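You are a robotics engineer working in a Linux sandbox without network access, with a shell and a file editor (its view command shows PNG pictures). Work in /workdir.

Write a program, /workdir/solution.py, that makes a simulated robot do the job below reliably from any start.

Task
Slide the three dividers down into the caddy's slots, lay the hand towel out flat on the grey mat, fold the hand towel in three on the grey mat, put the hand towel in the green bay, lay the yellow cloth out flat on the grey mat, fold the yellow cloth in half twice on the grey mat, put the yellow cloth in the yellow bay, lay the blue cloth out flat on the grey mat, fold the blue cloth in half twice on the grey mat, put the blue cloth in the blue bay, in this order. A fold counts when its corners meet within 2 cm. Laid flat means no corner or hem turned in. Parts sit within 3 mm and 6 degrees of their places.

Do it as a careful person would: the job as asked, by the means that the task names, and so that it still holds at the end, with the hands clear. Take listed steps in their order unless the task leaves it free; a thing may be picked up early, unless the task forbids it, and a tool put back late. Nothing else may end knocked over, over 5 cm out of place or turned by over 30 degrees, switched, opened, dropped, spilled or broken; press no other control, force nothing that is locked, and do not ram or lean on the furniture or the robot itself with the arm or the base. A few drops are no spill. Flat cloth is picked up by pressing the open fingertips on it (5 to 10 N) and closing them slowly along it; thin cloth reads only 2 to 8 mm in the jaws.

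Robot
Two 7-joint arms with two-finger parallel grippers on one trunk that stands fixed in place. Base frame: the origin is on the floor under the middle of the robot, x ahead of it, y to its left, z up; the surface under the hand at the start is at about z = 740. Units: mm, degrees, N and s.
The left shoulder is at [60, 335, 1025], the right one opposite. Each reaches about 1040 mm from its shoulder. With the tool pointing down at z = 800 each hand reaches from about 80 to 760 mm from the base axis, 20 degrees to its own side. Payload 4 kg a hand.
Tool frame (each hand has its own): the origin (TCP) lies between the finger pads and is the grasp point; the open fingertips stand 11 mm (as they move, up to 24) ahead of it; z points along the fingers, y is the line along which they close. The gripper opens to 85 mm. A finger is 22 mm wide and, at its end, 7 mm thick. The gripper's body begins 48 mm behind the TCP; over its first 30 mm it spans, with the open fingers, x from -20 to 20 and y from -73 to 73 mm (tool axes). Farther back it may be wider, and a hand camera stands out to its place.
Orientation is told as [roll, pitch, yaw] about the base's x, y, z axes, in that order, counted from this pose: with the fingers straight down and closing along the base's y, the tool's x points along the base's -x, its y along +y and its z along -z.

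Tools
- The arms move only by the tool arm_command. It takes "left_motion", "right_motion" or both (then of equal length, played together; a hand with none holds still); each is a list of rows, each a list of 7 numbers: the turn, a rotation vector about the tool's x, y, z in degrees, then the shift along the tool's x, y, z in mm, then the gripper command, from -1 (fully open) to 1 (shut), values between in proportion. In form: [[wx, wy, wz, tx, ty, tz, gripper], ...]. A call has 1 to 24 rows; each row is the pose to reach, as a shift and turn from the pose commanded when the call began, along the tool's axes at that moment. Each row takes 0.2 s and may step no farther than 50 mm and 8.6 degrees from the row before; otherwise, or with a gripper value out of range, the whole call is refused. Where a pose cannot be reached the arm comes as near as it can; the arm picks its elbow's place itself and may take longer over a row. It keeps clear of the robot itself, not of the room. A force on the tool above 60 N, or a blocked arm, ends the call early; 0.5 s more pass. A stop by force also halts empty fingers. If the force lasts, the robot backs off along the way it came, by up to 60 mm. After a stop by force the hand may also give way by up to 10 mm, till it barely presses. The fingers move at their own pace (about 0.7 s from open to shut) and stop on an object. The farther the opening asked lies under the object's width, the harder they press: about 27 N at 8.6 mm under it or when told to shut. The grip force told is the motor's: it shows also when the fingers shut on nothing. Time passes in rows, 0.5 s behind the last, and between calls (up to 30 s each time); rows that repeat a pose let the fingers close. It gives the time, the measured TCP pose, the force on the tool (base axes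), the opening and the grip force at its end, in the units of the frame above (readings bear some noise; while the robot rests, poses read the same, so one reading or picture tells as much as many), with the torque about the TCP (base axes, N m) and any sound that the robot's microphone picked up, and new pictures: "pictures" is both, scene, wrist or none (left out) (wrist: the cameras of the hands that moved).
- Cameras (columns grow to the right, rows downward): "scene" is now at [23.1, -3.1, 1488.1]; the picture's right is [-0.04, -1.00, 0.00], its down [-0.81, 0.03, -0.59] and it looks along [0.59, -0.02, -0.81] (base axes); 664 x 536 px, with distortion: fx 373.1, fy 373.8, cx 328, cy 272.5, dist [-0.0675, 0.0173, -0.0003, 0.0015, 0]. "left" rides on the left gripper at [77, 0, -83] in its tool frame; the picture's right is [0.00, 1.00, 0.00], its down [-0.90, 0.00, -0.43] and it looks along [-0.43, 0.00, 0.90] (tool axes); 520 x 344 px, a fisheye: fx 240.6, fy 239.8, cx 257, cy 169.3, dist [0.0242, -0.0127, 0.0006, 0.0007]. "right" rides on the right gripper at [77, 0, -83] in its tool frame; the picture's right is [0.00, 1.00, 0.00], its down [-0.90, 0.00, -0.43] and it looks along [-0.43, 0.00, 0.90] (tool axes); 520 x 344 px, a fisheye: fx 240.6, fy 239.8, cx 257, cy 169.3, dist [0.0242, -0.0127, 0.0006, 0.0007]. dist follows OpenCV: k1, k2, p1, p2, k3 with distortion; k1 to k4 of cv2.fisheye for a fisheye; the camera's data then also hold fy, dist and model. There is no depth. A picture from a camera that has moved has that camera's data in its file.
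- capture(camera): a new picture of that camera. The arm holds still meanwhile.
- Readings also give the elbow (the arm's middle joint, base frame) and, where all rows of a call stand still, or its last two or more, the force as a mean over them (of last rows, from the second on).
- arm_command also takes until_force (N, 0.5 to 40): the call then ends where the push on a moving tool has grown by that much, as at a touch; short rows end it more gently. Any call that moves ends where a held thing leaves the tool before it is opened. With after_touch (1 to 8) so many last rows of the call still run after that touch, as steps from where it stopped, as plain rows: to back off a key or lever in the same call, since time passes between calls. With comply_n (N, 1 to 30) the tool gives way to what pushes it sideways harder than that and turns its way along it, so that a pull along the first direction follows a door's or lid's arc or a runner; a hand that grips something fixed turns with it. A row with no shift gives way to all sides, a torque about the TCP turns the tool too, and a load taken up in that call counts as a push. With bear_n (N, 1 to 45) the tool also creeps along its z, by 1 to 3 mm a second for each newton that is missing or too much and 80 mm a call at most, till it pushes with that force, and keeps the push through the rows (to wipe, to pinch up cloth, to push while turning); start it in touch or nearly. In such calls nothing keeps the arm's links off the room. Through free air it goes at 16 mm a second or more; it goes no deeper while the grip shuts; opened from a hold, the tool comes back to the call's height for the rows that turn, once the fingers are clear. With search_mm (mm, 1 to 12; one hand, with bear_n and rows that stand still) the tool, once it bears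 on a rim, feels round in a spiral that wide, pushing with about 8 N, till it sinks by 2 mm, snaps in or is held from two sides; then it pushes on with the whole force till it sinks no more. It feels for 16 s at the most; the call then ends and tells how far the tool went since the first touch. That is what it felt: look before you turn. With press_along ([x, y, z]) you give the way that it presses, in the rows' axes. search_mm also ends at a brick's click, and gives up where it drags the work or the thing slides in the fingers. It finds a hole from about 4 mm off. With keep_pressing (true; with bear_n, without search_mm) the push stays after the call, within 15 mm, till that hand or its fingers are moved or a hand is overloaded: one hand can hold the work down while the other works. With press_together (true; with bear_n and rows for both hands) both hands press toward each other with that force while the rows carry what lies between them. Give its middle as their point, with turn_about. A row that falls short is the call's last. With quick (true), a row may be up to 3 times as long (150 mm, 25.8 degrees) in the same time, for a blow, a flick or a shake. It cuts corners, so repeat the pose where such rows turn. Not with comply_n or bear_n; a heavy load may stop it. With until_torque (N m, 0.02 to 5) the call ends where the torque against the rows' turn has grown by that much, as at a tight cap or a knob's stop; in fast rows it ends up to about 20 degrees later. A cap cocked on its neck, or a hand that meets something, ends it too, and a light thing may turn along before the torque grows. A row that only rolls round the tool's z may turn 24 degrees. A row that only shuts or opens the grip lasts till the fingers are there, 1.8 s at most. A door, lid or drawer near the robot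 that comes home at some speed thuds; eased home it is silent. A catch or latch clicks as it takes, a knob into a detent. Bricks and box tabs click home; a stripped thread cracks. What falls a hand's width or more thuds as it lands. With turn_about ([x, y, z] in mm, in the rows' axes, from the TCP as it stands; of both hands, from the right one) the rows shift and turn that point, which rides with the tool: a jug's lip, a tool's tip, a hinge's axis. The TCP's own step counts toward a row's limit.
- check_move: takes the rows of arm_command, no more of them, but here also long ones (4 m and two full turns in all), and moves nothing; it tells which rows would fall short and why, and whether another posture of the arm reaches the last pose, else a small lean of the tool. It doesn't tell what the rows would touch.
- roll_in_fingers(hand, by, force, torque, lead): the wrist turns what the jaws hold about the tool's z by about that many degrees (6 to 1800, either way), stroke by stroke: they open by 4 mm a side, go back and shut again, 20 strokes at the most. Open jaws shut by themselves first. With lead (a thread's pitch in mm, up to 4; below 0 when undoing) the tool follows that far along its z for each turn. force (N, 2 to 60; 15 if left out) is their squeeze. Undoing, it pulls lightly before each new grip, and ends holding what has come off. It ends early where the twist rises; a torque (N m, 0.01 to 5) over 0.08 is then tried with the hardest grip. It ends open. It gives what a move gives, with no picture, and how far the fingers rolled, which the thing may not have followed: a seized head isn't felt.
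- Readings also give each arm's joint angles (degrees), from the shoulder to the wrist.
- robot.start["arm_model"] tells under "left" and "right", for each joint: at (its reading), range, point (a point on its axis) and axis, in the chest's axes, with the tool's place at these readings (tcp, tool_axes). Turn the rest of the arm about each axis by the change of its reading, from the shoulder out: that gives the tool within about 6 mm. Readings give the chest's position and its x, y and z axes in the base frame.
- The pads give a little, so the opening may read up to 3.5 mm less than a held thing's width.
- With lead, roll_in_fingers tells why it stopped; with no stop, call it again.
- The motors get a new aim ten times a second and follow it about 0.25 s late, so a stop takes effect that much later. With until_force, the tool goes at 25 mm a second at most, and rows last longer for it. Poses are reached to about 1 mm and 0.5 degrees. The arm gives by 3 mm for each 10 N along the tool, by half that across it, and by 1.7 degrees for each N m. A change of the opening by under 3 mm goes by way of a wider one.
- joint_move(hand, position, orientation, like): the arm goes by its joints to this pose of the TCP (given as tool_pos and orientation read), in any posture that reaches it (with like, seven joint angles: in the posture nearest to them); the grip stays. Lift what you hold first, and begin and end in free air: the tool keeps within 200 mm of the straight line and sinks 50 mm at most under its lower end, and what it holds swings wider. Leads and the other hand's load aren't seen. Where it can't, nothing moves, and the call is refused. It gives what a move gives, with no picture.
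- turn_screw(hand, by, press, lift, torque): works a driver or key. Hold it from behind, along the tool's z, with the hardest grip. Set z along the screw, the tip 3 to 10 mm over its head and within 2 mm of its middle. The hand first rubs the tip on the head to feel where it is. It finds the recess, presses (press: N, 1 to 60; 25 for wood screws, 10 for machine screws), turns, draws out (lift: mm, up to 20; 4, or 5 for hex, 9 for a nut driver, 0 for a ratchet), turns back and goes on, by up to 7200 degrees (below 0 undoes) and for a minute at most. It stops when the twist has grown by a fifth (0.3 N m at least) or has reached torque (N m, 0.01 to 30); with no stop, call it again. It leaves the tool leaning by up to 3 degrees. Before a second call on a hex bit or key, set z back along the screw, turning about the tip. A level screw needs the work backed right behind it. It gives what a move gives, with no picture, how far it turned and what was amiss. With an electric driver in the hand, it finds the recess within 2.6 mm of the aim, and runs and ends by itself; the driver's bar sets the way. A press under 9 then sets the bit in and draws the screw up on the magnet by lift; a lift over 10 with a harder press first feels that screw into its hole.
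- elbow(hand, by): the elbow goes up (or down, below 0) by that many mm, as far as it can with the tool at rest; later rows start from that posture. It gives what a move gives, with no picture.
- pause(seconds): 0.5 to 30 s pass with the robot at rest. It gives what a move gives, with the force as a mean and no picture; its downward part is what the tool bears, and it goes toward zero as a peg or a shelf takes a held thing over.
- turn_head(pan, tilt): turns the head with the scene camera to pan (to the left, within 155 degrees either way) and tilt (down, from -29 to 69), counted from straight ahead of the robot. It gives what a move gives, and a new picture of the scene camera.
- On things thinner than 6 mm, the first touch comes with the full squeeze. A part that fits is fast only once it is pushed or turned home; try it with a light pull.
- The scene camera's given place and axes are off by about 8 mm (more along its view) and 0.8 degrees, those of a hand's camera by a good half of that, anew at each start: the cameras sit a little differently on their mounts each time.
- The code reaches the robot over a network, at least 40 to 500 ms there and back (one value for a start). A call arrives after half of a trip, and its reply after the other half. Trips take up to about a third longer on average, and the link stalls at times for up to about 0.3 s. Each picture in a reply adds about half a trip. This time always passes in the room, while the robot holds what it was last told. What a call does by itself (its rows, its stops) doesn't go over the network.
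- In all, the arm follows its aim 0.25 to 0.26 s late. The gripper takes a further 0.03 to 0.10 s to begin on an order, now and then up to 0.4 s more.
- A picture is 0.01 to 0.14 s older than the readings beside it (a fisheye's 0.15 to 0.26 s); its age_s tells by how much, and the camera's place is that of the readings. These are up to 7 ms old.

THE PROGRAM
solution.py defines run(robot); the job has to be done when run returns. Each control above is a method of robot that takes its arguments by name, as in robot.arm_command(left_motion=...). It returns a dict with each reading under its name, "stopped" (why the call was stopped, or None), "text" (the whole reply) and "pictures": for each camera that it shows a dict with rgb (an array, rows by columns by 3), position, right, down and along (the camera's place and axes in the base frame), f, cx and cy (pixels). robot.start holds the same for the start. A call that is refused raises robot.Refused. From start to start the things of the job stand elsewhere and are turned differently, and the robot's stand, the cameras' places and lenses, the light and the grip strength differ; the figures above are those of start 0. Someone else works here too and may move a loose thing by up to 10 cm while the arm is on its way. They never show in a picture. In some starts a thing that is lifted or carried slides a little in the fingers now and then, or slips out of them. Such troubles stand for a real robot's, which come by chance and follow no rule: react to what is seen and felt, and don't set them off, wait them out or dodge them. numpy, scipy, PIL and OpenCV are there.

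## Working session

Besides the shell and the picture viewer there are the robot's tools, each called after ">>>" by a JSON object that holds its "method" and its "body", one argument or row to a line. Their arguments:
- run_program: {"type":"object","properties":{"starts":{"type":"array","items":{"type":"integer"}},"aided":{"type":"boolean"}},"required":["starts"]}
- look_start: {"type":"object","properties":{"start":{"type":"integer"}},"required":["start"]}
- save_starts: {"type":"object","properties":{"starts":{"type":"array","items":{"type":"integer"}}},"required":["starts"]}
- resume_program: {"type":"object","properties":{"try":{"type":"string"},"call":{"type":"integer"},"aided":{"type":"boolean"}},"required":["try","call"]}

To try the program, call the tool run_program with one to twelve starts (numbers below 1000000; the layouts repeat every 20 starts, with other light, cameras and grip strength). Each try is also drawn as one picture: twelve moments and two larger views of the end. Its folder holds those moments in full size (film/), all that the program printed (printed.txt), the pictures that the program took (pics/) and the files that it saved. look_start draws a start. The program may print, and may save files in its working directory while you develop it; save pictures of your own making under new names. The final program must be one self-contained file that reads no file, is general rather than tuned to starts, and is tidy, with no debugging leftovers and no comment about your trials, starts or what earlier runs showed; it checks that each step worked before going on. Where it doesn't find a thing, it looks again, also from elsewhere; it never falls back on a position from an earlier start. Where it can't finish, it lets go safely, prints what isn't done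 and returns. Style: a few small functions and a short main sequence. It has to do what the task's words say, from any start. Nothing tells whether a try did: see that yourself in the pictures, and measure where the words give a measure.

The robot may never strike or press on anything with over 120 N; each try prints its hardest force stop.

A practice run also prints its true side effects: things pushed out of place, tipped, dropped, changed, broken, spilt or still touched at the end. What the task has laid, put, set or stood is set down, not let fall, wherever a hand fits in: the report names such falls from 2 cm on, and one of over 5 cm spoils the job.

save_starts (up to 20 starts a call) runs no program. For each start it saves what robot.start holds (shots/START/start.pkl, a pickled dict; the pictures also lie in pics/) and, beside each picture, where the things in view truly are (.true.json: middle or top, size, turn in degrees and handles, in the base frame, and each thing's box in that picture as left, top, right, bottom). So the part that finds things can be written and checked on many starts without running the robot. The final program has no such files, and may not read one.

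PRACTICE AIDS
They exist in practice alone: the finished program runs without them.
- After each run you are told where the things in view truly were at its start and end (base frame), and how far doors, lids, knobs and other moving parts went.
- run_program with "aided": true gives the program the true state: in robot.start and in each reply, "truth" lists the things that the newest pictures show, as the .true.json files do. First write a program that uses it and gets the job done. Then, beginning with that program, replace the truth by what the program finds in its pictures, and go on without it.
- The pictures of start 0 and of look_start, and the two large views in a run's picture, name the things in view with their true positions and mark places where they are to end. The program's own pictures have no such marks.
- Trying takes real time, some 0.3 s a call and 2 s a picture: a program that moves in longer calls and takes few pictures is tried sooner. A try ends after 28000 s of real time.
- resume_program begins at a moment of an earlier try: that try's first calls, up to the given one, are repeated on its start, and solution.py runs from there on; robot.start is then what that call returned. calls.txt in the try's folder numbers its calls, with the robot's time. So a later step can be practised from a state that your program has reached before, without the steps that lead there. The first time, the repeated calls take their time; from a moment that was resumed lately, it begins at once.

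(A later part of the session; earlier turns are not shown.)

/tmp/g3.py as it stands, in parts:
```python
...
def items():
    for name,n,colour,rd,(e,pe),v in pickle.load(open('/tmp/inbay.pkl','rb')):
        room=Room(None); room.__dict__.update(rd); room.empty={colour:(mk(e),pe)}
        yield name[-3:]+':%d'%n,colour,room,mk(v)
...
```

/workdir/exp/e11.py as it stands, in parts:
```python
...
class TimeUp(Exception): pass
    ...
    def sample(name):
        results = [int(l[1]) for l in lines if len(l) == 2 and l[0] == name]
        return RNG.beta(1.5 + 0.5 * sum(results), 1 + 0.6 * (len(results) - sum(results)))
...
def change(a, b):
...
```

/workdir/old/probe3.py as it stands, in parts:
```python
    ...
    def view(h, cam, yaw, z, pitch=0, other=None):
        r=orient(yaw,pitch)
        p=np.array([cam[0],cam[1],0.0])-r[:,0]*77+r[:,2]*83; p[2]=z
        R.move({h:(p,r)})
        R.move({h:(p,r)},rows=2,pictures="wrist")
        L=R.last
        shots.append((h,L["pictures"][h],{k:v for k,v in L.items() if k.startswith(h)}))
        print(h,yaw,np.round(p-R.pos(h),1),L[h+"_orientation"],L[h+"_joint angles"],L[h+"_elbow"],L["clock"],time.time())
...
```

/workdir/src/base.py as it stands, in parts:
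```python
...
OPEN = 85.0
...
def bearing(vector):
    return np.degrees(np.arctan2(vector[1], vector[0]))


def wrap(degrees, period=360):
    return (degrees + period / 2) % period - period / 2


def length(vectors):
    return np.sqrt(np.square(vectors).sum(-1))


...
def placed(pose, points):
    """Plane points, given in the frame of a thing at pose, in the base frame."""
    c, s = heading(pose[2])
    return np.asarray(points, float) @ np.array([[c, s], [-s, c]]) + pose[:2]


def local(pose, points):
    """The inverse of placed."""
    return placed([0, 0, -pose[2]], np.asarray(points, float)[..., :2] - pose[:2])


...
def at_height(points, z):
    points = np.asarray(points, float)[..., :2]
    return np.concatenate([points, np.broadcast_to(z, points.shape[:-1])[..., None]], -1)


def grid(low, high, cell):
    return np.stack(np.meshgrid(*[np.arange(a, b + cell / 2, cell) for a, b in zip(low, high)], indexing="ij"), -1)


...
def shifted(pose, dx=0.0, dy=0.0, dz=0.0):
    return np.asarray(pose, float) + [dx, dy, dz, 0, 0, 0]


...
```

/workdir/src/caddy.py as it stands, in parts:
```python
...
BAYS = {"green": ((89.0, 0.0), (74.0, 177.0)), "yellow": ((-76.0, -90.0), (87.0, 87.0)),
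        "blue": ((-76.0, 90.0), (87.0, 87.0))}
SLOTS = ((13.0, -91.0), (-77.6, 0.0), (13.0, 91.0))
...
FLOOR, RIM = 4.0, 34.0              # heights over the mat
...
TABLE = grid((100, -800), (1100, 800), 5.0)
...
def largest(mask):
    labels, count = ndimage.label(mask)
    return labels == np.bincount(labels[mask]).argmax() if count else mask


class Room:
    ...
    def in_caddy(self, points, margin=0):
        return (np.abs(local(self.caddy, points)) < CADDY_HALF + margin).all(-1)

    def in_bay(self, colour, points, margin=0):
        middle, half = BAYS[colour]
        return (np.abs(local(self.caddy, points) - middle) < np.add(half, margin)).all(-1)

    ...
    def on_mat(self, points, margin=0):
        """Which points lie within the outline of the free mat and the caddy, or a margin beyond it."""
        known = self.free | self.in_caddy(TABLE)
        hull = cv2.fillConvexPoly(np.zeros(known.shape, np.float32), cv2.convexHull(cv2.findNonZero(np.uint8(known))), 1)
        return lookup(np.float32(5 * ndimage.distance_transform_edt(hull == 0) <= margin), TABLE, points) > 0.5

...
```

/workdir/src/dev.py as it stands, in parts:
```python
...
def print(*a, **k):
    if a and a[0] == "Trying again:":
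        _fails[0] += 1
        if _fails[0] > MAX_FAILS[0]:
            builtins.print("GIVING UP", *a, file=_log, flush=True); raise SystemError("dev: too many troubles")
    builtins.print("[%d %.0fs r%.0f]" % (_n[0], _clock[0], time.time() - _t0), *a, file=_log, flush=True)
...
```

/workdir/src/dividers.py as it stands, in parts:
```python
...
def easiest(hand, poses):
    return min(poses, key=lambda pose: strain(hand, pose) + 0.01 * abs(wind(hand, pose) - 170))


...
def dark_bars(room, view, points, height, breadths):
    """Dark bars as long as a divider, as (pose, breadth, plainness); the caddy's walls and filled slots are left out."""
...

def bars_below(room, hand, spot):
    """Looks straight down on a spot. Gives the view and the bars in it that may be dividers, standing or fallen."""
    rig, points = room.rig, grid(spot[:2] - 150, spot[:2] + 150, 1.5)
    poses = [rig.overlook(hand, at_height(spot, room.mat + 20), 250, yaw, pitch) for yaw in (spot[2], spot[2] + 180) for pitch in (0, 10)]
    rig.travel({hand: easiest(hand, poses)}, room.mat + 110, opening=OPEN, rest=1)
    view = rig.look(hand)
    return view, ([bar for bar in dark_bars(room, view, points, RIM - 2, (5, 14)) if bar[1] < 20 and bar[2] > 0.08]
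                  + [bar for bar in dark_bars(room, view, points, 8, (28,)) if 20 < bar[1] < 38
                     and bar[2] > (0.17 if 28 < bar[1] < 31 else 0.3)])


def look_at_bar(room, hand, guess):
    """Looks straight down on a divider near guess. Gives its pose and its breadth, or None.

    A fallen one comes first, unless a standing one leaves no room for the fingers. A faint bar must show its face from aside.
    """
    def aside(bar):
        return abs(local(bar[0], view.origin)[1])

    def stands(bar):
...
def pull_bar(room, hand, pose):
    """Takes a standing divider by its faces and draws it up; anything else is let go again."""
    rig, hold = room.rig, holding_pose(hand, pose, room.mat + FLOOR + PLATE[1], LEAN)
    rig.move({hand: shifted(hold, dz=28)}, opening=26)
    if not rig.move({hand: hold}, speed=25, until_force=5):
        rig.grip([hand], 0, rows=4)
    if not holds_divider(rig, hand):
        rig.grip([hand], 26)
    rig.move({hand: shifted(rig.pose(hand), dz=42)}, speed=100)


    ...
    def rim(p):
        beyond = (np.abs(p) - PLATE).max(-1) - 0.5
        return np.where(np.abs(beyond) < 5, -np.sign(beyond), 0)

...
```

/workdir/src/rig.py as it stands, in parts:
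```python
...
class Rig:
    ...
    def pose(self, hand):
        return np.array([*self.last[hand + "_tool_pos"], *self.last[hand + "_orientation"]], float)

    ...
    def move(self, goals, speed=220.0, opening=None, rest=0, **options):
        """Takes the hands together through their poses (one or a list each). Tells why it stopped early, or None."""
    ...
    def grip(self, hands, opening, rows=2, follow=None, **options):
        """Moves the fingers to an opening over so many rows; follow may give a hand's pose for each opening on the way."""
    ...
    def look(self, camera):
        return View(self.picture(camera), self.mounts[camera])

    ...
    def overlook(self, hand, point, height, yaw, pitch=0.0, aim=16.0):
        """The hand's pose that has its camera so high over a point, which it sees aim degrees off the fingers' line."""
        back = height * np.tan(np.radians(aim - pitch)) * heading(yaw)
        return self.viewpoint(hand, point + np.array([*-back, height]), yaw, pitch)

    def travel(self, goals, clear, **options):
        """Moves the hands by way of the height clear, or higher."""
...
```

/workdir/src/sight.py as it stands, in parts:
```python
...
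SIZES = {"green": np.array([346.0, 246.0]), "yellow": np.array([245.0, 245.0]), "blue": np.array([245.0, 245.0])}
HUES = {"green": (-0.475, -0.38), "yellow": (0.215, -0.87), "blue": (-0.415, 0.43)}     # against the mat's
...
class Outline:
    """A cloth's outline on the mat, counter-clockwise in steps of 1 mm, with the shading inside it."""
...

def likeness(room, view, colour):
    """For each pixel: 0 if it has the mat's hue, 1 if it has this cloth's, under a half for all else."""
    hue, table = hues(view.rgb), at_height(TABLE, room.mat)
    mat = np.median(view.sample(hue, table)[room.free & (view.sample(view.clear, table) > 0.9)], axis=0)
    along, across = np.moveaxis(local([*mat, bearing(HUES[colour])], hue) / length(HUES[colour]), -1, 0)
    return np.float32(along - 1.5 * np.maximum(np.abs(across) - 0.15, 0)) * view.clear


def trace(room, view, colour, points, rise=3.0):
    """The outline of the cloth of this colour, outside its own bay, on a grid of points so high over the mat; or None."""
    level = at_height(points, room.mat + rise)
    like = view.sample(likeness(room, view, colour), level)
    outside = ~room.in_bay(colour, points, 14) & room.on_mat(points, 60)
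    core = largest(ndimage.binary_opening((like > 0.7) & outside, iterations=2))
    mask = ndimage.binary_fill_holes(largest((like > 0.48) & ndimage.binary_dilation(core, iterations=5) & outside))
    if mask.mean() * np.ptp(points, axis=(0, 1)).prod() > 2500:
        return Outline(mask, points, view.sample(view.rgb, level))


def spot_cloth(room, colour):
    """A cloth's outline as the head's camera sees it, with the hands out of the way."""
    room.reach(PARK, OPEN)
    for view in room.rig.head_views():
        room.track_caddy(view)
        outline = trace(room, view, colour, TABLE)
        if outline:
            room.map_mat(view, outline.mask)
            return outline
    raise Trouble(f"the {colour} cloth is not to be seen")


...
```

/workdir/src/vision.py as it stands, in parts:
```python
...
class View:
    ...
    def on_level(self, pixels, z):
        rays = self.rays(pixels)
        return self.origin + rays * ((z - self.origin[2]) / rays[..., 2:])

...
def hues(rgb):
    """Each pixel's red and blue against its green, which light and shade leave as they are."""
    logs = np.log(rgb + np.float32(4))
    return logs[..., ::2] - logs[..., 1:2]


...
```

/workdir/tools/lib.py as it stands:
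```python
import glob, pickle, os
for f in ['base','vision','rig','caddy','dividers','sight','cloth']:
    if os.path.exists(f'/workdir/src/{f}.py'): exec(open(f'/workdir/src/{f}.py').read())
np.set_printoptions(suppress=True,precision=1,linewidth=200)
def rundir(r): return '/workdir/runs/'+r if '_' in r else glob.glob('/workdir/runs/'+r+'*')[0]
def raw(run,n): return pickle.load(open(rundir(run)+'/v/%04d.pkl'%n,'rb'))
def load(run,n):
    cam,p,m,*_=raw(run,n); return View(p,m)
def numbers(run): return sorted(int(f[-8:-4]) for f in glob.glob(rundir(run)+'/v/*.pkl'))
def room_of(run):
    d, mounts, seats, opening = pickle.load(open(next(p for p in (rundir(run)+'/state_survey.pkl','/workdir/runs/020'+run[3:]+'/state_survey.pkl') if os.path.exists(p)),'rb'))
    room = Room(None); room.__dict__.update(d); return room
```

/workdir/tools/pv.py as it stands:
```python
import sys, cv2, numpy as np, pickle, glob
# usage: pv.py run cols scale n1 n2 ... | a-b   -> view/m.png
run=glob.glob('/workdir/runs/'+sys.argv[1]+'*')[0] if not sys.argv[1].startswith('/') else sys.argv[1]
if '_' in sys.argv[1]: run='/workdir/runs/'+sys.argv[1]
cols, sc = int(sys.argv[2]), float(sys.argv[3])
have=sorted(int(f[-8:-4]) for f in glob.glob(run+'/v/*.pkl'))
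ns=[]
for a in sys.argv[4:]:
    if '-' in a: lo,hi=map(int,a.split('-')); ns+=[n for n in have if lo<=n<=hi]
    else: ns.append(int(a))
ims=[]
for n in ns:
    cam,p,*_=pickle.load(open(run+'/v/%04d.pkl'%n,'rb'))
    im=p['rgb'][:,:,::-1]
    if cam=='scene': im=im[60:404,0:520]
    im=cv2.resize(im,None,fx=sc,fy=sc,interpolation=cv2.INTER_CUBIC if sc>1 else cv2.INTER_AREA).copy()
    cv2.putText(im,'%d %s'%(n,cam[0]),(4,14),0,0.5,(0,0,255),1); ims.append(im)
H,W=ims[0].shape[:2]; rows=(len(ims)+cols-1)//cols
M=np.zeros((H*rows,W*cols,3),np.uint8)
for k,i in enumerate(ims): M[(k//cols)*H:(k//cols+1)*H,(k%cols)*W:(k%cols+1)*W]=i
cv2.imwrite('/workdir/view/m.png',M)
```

```bash
cd /workdir && cp -r src old/src_023 && python3 - <<'EOF'
import re
s=open('src/sight.py').read()
old=s[s.index('def likeness'):s.index('def spot_cloth')]
new='''def likeness(room, view, colour):
    """For each pixel: 0 if it has the mat's hue, 1 if it has this cloth's, under a half for all else. Glare lessens it."""
    hue, table = hues(view.rgb), at_height(TABLE, room.mat)
    mat = np.median(view.sample(hue, table)[room.free & (view.sample(view.clear, table) > 0.9)], axis=0)
    along, across = np.moveaxis(local([*mat, bearing(HUES[colour])], hue) / length(HUES[colour]), -1, 0)
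    leeway = np.where((view.rgb[..., 2] > 249) & (colour == "blue"), 0.45, 0.15)      # overexposed blue turns cyan
    return np.float32(along - 1.5 * np.maximum(np.abs(across) - leeway, 0)) * view.clear


def trace(room, view, colour, points, rise=3.0):
    """The outline of the cloth of this colour, outside its own bay, on a grid of points so high over the mat; or None."""
    level = at_height(points, room.mat + rise)
    like = view.sample(likeness(room, view, colour), level)
    nearby = ndimage.maximum_filter(ndimage.gaussian_filter(like, 1.5), 13)
    like /= np.where(room.on_mat(points) & ~room.in_caddy(points, 10), (nearby / 0.95).clip(0.65, 1), 1)
    outside = ~room.in_bay(colour, points, 14) & room.on_mat(points, 60)
    core = largest(ndimage.binary_opening((like > 0.7) & outside, iterations=2))
    mask = ndimage.binary_fill_holes(largest((like > 0.48) & ndimage.binary_dilation(core, iterations=5) & outside))
    if mask.mean() * np.ptp(points, axis=(0, 1)).prod() > 2500:
        return Outline(mask, points, view.sample(view.rgb, level))


'''
open('src/sight.py','w').write(s.replace(old,new))
open('/tmp/oldtrace.py','w').write(old.replace('def likeness','def likeness0').replace('likeness(room','likeness0(room').replace('def trace','def trace0'))
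EOF
cat > /tmp/h3.py <<'EOF'
exec(open('/workdir/tools/lib.py').read()); exec(open('/tmp/oldtrace.py').read())
import re,sys
from multiprocessing import Pool
def work(d):
    run=d.split('/')[-1]; out=[]
    try: room=room_of(run)
    except Exception: return out
    seen=[(int(m[1]),m[2]) for m in re.finditer(r'\[(\d+) \d+s r\d+\] SEEN (\w+)',open(d+'/log.txt').read())]
    if not seen: return out
    for n in numbers(run):
        nxt=[s for s in seen if s[0]>=n]
        if not nxt or nxt[0][0]-n>6: continue
        colour=nxt[0][1]; cam=raw(run,n)[0]
        if cam!='scene' and (nxt[0][0]!=n or n%3): continue
        v=load(run,n)
        if cam=='scene': pts=TABLE
        else:
            o=trace(room,v,colour,TABLE)
            if not o: continue
            pts=grid(o.rim.min(0)-60,o.rim.max(0)+60,1.0)
        a,b=trace0(room,v,colour,pts),trace(room,v,colour,pts)
        f=lambda o:o.area/SIZES[colour].prod() if o else 0
        out.append((run,n,cam,colour,f(a),f(b)))
    return out
with Pool(2) as p: R=sum(p.map(work,sorted(glob.glob('/workdir/runs/023_start*')+glob.glob('/workdir/runs/020_start*'))),[])
pickle.dump(R,open('/tmp/h3.pkl','wb'))
for cam in ('scene','hand'):
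    X=[r for r in R if (r[2]=='scene')==(cam=='scene')]
    d=np.array([r[5]-r[4] for r in X]); print(cam,len(X),np.percentile(d,(1,10,50,90,99)).round(4).tolist())
    for r in X:
        if abs(r[5]-r[4])>(0.025 if cam=='scene' else 0.02) and r[0][-3:] not in('609','611'): print('  ',r[:4],round(r[4],3),round(r[5],3))
EOF
time python3 /tmp/h3.py
```

```text
scene 186 [0.0, 0.0, 0.0, 0.0004, 0.0056]
hand 443 [0.0, 0.0, 0.0, 0.0021, 0.3858]
   ('020_start513', 162, 'left', 'green') 0 0.995
   ('020_start513', 276, 'left', 'green') 0.449 0.995
   ('020_start515', 312, 'left', 'green') 0.541 0.982
   ('023_start605', 963, 'left', 'green') 0.53 0.995
   ('023_start616', 144, 'left', 'green') 0 0.386
real	1m7.098s
user	1m57.450s
sys	0m7.133s
```

```bash
cd /workdir && head -40 runs/023_start613/log.txt | cut -c1-200; python3 tools/pv.py 023_start613 4 0.85 52-85
```

```text
[32 80s r104] STATE survey
[35 88s r113] look_at_bar (array([711.6, 337.6,  94.8]), np.float64(4.515547833100635))
[42 104s r130] plate_in_plane (array([ -5.6, 815.5,   0.2]), np.float32(0.6198803))
[52 130s r269] plate_in_plane (array([  7. , 759.6,  -0.3]), np.float32(0.4276786))
[52 130s r269] seated True
[52 130s r269] Done: fitting divider 1
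[56 142s r282] look_at_bar (array([673.3, 334.5,  94.6]), np.float64(4.840442263359811))
[61 152s r297] STOP stopped in row 8 (left hand): the held thing left the tool; the commanded pose is now the measured one
[61 152s r297] Trying again: the divider is not in the fingers
[67 163s r312] look_at_bar None
[69 167s r317] look_at_bar None
[72 176s r326] look_at_bar None
[77 188s r340] look_at_bar None
[80 196s r349] look_at_bar None
[82 199s r353] look_at_bar None
[84 202s r357] look_at_bar None
[84 202s r357] Trying again: no divider is to be seen
[88 212s r368] look_at_bar None
[90 216s r373] look_at_bar None
[93 224s r380] look_at_bar None
[98 236s r392] look_at_bar None
[101 243s r399] look_at_bar None
[103 246s r403] look_at_bar None
[105 250s r407] look_at_bar None
[105 250s r407] Trying again: no divider is to be seen
[109 259s r417] look_at_bar None
[111 263s r421] look_at_bar None
[114 271s r429] look_at_bar None
[119 283s r441] look_at_bar None
[122 290s r448] look_at_bar None
[124 294s r452] look_at_bar None
[126 297s r456] look_at_bar None
[126 297s r456] Trying again: no divider is to be seen
[130 306s r466] look_at_bar None
[132 310s r470] look_at_bar None
[135 318s r478] look_at_bar None
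[140 331s r490] look_at_bar None
[143 338s r497] look_at_bar None
[145 341s r500] look_at_bar None
[147 345s r504] look_at_bar None
```

View /workdir/view/m.png

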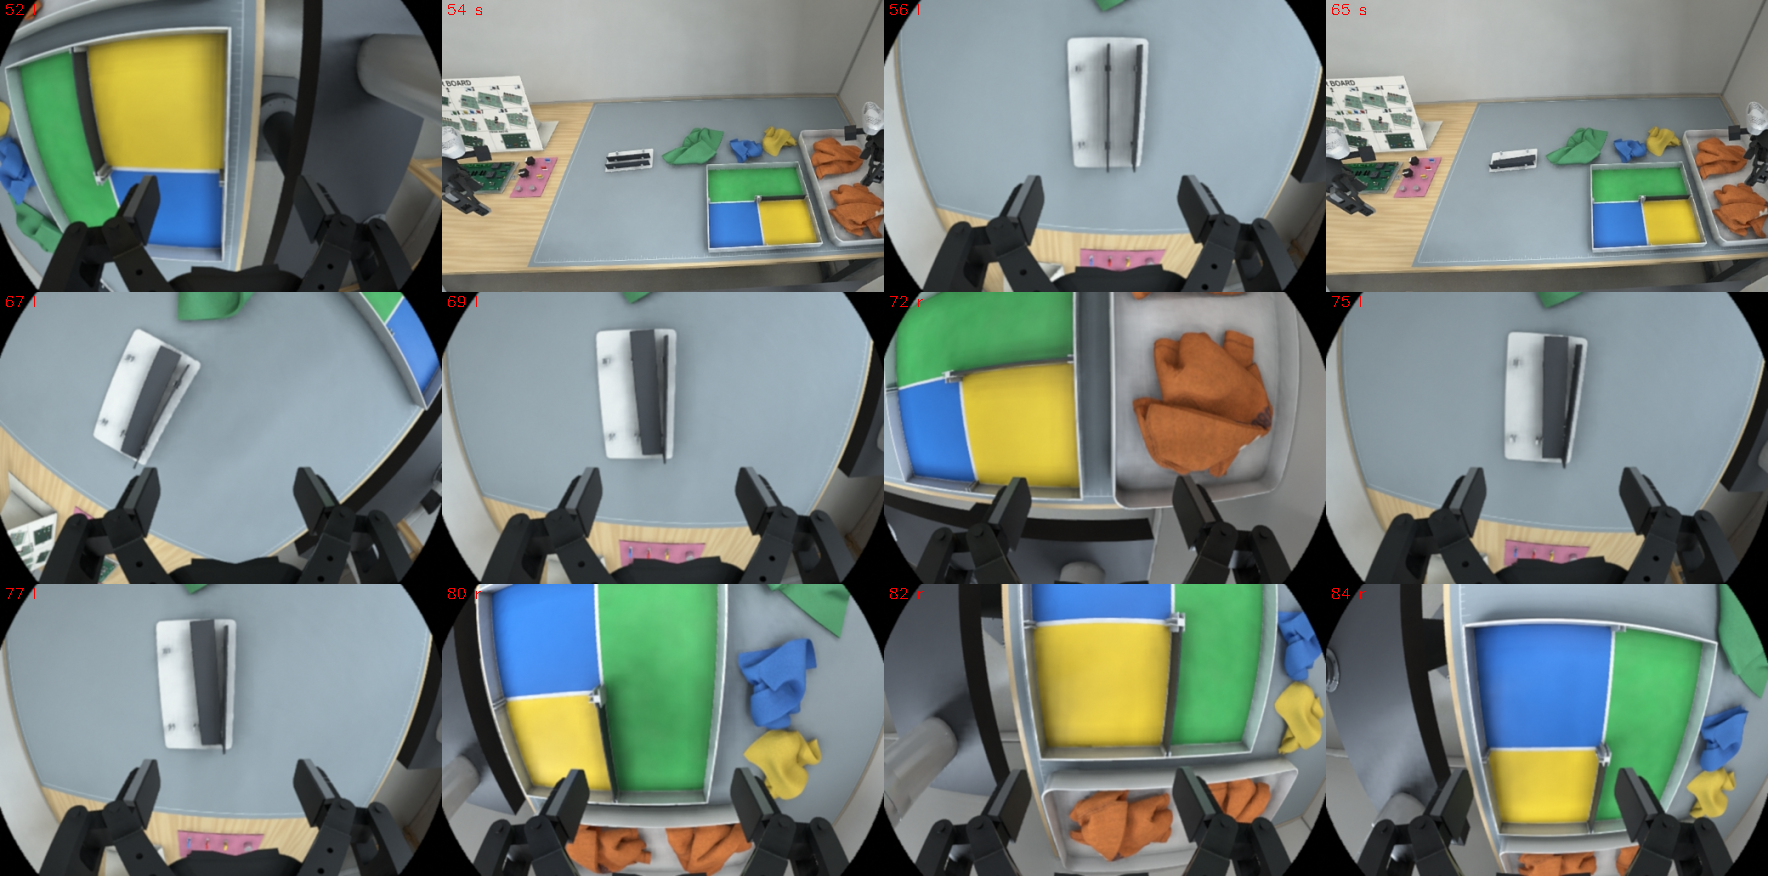

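```bash
cd /workdir && cat > /tmp/h4.py <<'EOF'
exec(open('/workdir/tools/lib.py').read())
np.set_printoptions(precision=2)
run='023_start613'; room=room_of(run); room.filled=[SLOTS[0]]
for n in (56,67,69,75,77):
    v=load(run,n); pts=grid(np.array([650,330])-150,np.array([650,330])+150,1.5)
    print(n,v.origin)
    for h,b in ((RIM-2,(5,14)),(8,(28,))):
        for bar in dark_bars(room,v,pts,h,b): print('   ',b,bar[0],round(bar[1],1),round(float(bar[2]),2),'aside',round(abs(local(bar[0],v.origin)[1])))
v=load(run,77); pts=grid((560,210),(760,450),0.3)
v2=load(run,67)
cv2.imwrite('view/m.png',np.hstack([w.sample(w.rgb,at_height(pts,room.mat+20))[::-1,::-1,::-1] for w in (v,v2)]))
EOF
python3 /tmp/h4.py; ls tools /tmp/*.py | tr '\n' ' '
```

```text
56 [ 685.44  262.2  1016.34]
    (5, 14) [637.61 331.93  94.74] 7.0 0.46 aside 42
    (5, 14) [673.32 334.58  94.59] 4.7 0.41 aside 6
    (28,) [633.7  331.26  94.43] 7.6 0.46 aside 46
67 [ 625.3   203.32 1017.63]
    (5, 14) [658.06 402.07  73.03] 6.1 -0.06 aside 27
    (5, 14) [636.05 311.48  93.65] 5.6 -0.07 aside 18
    (5, 14) [661.57 324.97  98.45] 15.1 -0.12 aside 54
    (5, 14) [639.4  261.2   72.92] 15.0 -0.14 aside 4
    (5, 14) [671.68 320.11 116.31] 19.4 -0.48 aside 93
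    (5, 14) [676.4  251.44 120.66] 7.3 -153.8 aside 68
    (28,) [655.93 326.92  98.54] 37.6 0.18 aside 49
    (28,) [648.5  380.67  96.09] 39.1 0.08 aside 42
    (28,) [637.26 319.99 116.61] 30.8 -0.3 aside 63
    (28,) [637.87 333.63  82.45] 32.9 -0.66 aside 5
    (28,) [677.4  325.4   75.31] 33.4 -0.76 aside 19
    (28,) [675.67 339.22 114.59] 34.1 -1.32 aside 102
69 [ 647.22  260.44 1016.87]
    (5, 14) [634.6  331.3   94.54] 5.2 0.04 aside 7
    (5, 14) [631.45 400.65 117.45] 5.8 -0.02 aside 51
    (5, 14) [632.   316.19 122.27] 14.9 -0.11 aside 17
    (5, 14) [661.99 327.87  98.2 ] 17.2 -0.22 aside 24
    (5, 14) [630.76 320.08  75.02] 22.1 -0.35 aside 31
    (5, 14) [643.04 259.47  72.78] 6.2 -139.29 aside 4
    (28,) [652.46 330.77  95.22] 42.2 0.51 aside 12
    (28,) [634.5  331.23  94.06] 6.4 0.01 aside 8
    (28,) [657.45 331.13  98.28] 31.3 -0.02 aside 20
    (28,) [658.38 325.49  98.28] 31.1 -0.03 aside 20
    (28,) [619.87 300.79 137.77] 10.1 -0.09 aside 11
    (28,) [678.39 337.75  60.99] 5.2 -0.11 aside 10
    (28,) [671.32 351.84 123.36] 4.7 -0.15 aside 70
    (28,) [631.65 325.36  66.6 ] 26.6 -0.22 aside 40
75 [ 681.56  256.9  1019.14]
    (5, 14) [636.05 331.72  94.87] 7.2 0.38 aside 39
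    (5, 14) [628.72 406.91 120.25] 6.5 -0.03 aside 30
    (5, 14) [667.89 317.09  98.36] 12.6 -0.06 aside 5
    (5, 14) [633.05 315.43 123.23] 13.2 -0.09 aside 8
    (5, 14) [646.   278.86  76.03] 12.5 -0.11 aside 40
    (5, 14) [630.98 320.36  71.82] 13.4 -0.2 aside 68
    (28,) [647.08 361.47  95.83] 42.3 0.05 aside 24
    (28,) [632.92 380.6  114.97] 24.8 -0.08 aside 8
    (28,) [640.97 328.57  94.42] 24.4 -0.13 aside 35
    (28,) [669.23 351.16 123.98] 5.7 -0.16 aside 42
    (28,) [630.99 313.73 123.24] 21.1 -0.2 aside 11
    (28,) [627.77 334.78  70.81] 12.1 -0.21 aside 76
    (28,) [635.03 266.01  70.57] 24.0 -0.41 aside 47
    (28,) [657.07 326.85  98.35] 30.9 -0.62 aside 14
77 [ 648.16  261.48 1017.51]
    (5, 14) [633.06 396.25 116.74] 6.0 -0.05 aside 47
    (5, 14) [634.51 331.41  94.68] 5.1 -0.07 aside 8
    (5, 14) [632.31 316.28 123.24] 11.4 -0.1 aside 17
    (5, 14) [633.97 320.33  75.81] 14.8 -0.28 aside 28
    (5, 14) [660.35 328.29  98.2 ] 20.5 -0.3 aside 22
    (5, 14) [644.45 272.19  75.02] 10.0 -136.21 aside 6
    (28,) [652.11 330.76  95.41] 41.9 0.48 aside 10
    (28,) [634.73 331.09  94.06] 6.9 0.13 aside 8
    (28,) [624.84 306.07 133.  ] 9.1 -0.06 aside 13
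    (28,) [678.39 337.71  61.02] 5.1 -0.11 aside 10
    (28,) [670.25 352.1  123.09] 4.2 -0.12 aside 68
    (28,) [658.32 326.07  98.13] 30.8 -0.17 aside 19
    (28,) [627.94 336.34  70.57] 14.5 -0.17 aside 44
    (28,) [657.5  331.13  98.13] 31.2 -0.18 aside 19
```

View /workdir/view/m.png

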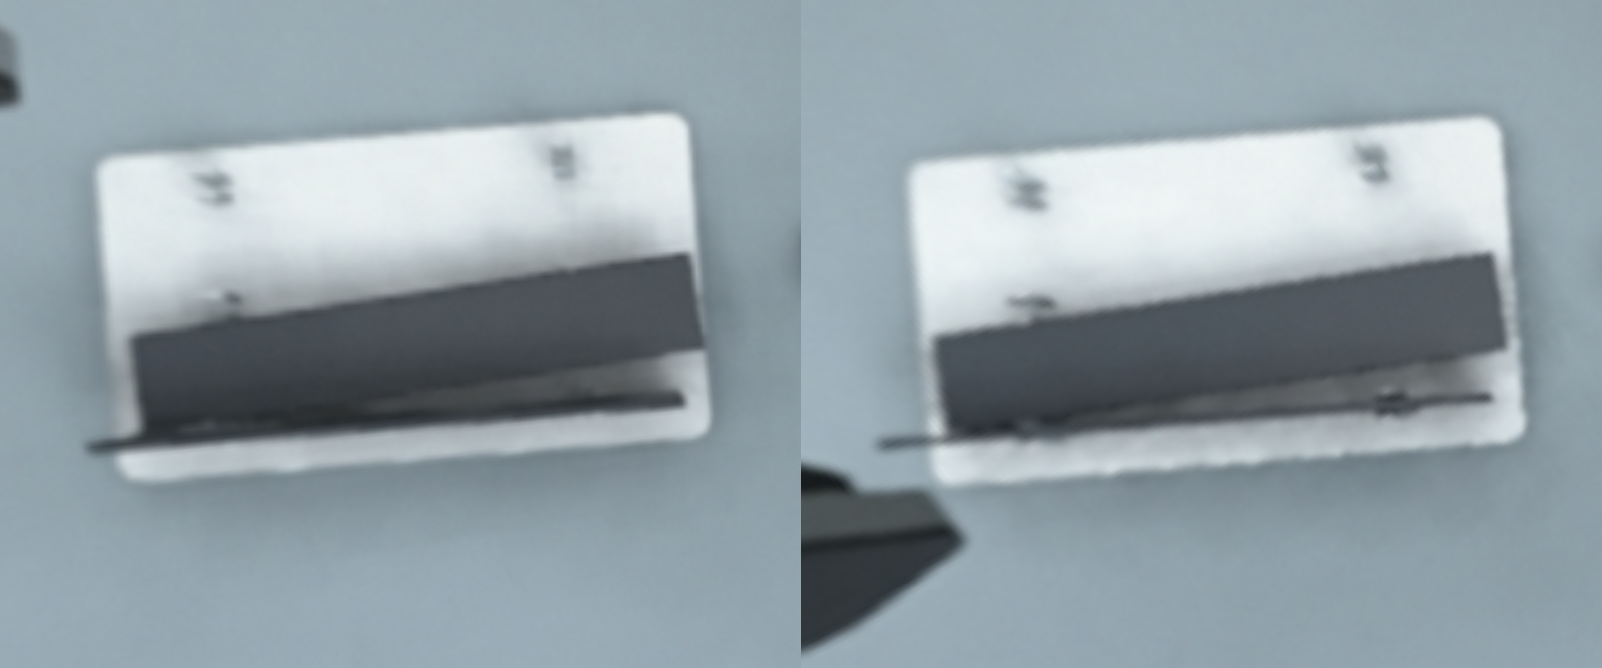

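```bash
cd /workdir && python3 - <<'EOF'
s=open('src/dividers.py').read()
old=s[s.index('def bars_below'):s.index('def look_at_bar')]
new='''def likely_bars(room, view, points):
    """The bars that may be dividers, standing or fallen. One that has a fallen one against it is as plain as the pair."""
    narrow, broad = dark_bars(room, view, points, RIM - 2, (5, 14)), dark_bars(room, view, points, 8, (28,))
    paired = [(pose, breadth, plain) for (pose, breadth, _), (pair, both, plain) in product(narrow, broad)
              if breadth < 9 and both > 33 and plain > 0.35 and length(np.abs(local(pair, pose)) - (0, both / 2)) < 12
              and abs(wrap(pose[2] - pair[2], 180)) < 5]
    return (paired + [bar for bar in narrow if bar[1] < 20 and bar[2] > 0.08]
            + [bar for bar in broad if 20 < bar[1] < 38 and bar[2] > (0.17 if 28 < bar[1] < 31 else 0.3)])


def bars_below(room, hand, spot):
    """Looks straight down on a spot. Gives the view and the likely bars in it."""
    rig = room.rig
    poses = [rig.overlook(hand, at_height(spot, room.mat + 20), 250, yaw, pitch) for yaw in (spot[2], spot[2] + 180) for pitch in (0, 10)]
    rig.travel({hand: easiest(hand, poses)}, room.mat + 110, opening=OPEN, rest=1)
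    view = rig.look(hand)
    return view, likely_bars(room, view, grid(spot[:2] - 150, spot[:2] + 150, 1.5))


'''
s=s.replace(old,new)
s=s.replace('''    if not rig.move({hand: hold}, speed=25, until_force=5):
        rig.grip([hand], 0, rows=4)
''','''    if rig.move({hand: hold}, speed=25, until_force=5):
        rig.move({hand: shifted(rig.pose(hand), dz=2)})
    if rig.pose(hand)[2] < hold[2] + 8:
        rig.grip([hand], 0, rows=4)
''')
open('src/dividers.py','w').write(s)
EOF
cat > /tmp/h4.py <<'EOF'
exec(open('/workdir/tools/lib.py').read())
np.set_printoptions(precision=2)
run='023_start613'; room=room_of(run); room.filled=[SLOTS[0]]
for n in (56,67,69,75,77):
    v=load(run,n); pts=grid(np.array([650,330])-150,np.array([650,330])+150,1.5)
    print(n,likely_bars(room,v,pts))
for n in (72,80,82,84):
    v=load(run,n); c=v.on_level([257,200],760)[:2]; print(n,likely_bars(room,v,grid(c-150,c+150,1.5)))
EOF
python3 /tmp/h4.py; python3 /tmp/g4.py yb
```

```text
56 [(array([637.61, 331.93,  94.74]), np.float64(7.016243372314746), np.float32(0.46451116)), (array([673.32, 334.58,  94.59]), np.float64(4.748893322260703), np.float32(0.4121396))]
67 []
69 [(array([634.6 , 331.3 ,  94.54]), np.float64(5.2243190259915675), np.float32(0.5075975))]
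75 [(array([636.05, 331.72,  94.87]), np.float64(7.233967403810763), np.float32(0.38164955))]
77 [(array([634.51, 331.41,  94.68]), np.float64(5.1227223690080335), np.float32(0.4759968))]
72 []
80 []
82 []
84 []
605:496 yellow [118.9 123.2 121.8 123.9] misfit 9.8 seams 0.011 lag 10 True
605:671 blue [117.8 115.6 120.3 106.1] misfit 15.4 seams 0.011 lag 8 False
606:438 yellow [ 77.5 132.2 130.7 123.2] misfit 15.4 seams 0.013 lag 19 False
606:564 None
606:586 None
606:600 None
606:622 None
606:636 None
606:658 None
606:672 None
606:686 yellow [122.2 123.5 111.1 120.8] misfit 5.0 seams 0.051 lag 28 False
606:1198 None
607:864 None
608:322 None
610:368 None
611:461 yellow [119.1 123.2 118.4 120. ] misfit 2.9 seams 0.010 lag 7 True
611:986 blue [126.8 131.6 148.1  43.1] misfit 33.8 seams 0.011 lag 11 False
611:1000 blue [119.3 119.5 121.8 117.3] misfit 2.7 seams 0.011 lag 7 True
611:1016 blue [119.8 118.8 121.3 115.6] misfit 7.1 seams 0.011 lag 7 True
612:318 yellow [118.8 120.6 118.7 120.1] misfit 1.6 seams 0.009 lag 8 True
612:435 blue [126.6 107.6 106.4 114.5] misfit 30.5 seams 0.031 lag 13 False
614:487 yellow [ 84.  131.5 135.3 126.1] misfit 20.0 seams 0.011 lag 8 False
614:926 yellow [115.7 118.1 121.9 124.6] misfit 2.7 seams 0.010 lag 7 True
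614:1041 blue [118.8 118.5 120.8 124.5] misfit 4.5 seams 0.011 lag 7 True
615:623 yellow [119.2 133.2 121.2 115. ] misfit 17.0 seams 0.010 lag 17 False
615:867 yellow [125.9 126.5 123.2 121.2] misfit 4.8 seams 0.009 lag 9 True
615:977 blue [120.8 119.6 115.6 114.5] misfit 8.3 seams 0.010 lag 7 True
616:413 None
616:514 yellow [120.2 120.5 125.3 120.1] misfit 4.4 seams 0.010 lag 14 True
616:684 blue [115.5 135.1 125.4 122.3] misfit 24.3 seams 0.036 lag 31 False
616:950 blue [119.3 121.9 121.1 116.3] misfit 5.5 seams 0.012 lag 13 True
```

View /workdir/view/m.png

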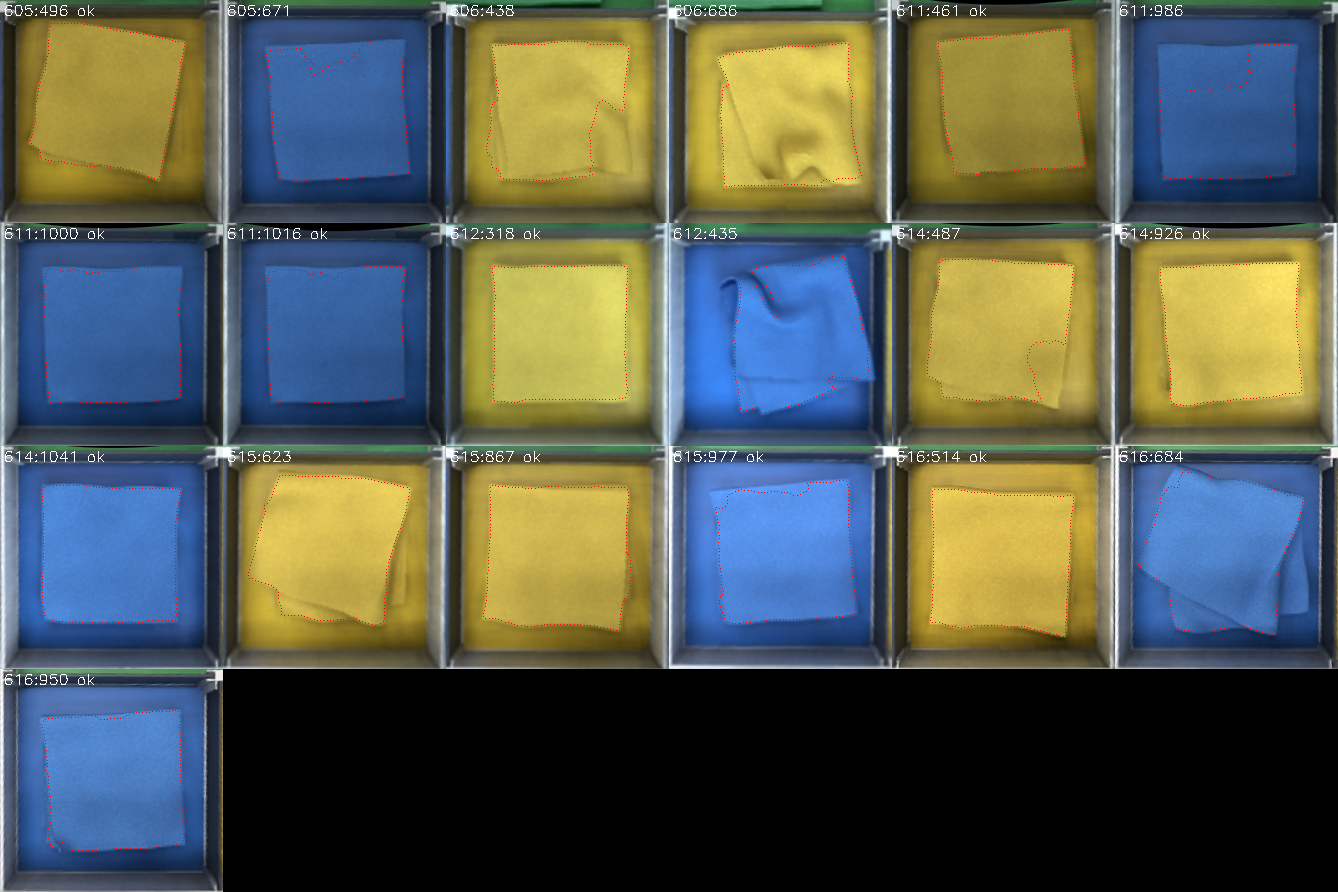

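```bash
cd /workdir && cat > /tmp/h5.py <<'EOF'
import sys; sys.argv=sys.argv[:1]
exec(open('/tmp/g4.py').read())
cols=[]
for key,colour,room,view in items():
    if key not in ('605:671','606:438','611:986','614:487','615:977','611:1016','612:435'): continue
    (empty,caddy),(middle,half)=room.empty[colour],BAYS[colour]
    points = grid(*placed(room.caddy, middle) + np.outer((-1, 1), [max(half) + 40] * 2), 1.0)
    now, before = (cv2.GaussianBlur(np.float32(seen.sample(seen.rgb, at_height(spots, room.mat + FLOOR + 8))), (0, 0), 1.0)
                   for seen, spots in ((view, points), (empty, placed(caddy, local(room.caddy, points)))))
    pale, was = (-hues(top) @ HUES[colour] / length(HUES[colour]) ** 2 for top in (now, before))
    inside, changes = room.in_bay(colour, points), (pale - was, np.log((now.max(-1) + 4) / (before.max(-1) + 4)))
    paler, lighter = (change - np.median(change[room.in_bay(colour, points, 30) & ~inside]) for change in changes)
    cloth = largest(ndimage.binary_opening(inside & (paler + lighter.clip(None, 0) / 2 > 0.14), iterations=3))
    own=pale - np.median(pale[cloth]); unlike = np.abs(own)
    floor = ~inside | ndimage.binary_opening((unlike > 0.07) & (paler < unlike / 2))
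    seeds = np.where(ndimage.binary_erosion(cloth & (unlike < 0.1), iterations=2), 2, floor)
    cols.append(np.vstack([np.uint8(np.clip(128+400*m,0,255))[27:-27,27:-27][::-1,::-1] for m in (paler,own,lighter,(seeds-1)*0.25)]))
cv2.imwrite('/workdir/view/m.png',np.hstack(cols))
EOF
python3 /tmp/h5.py
```

```text
(no output)
```

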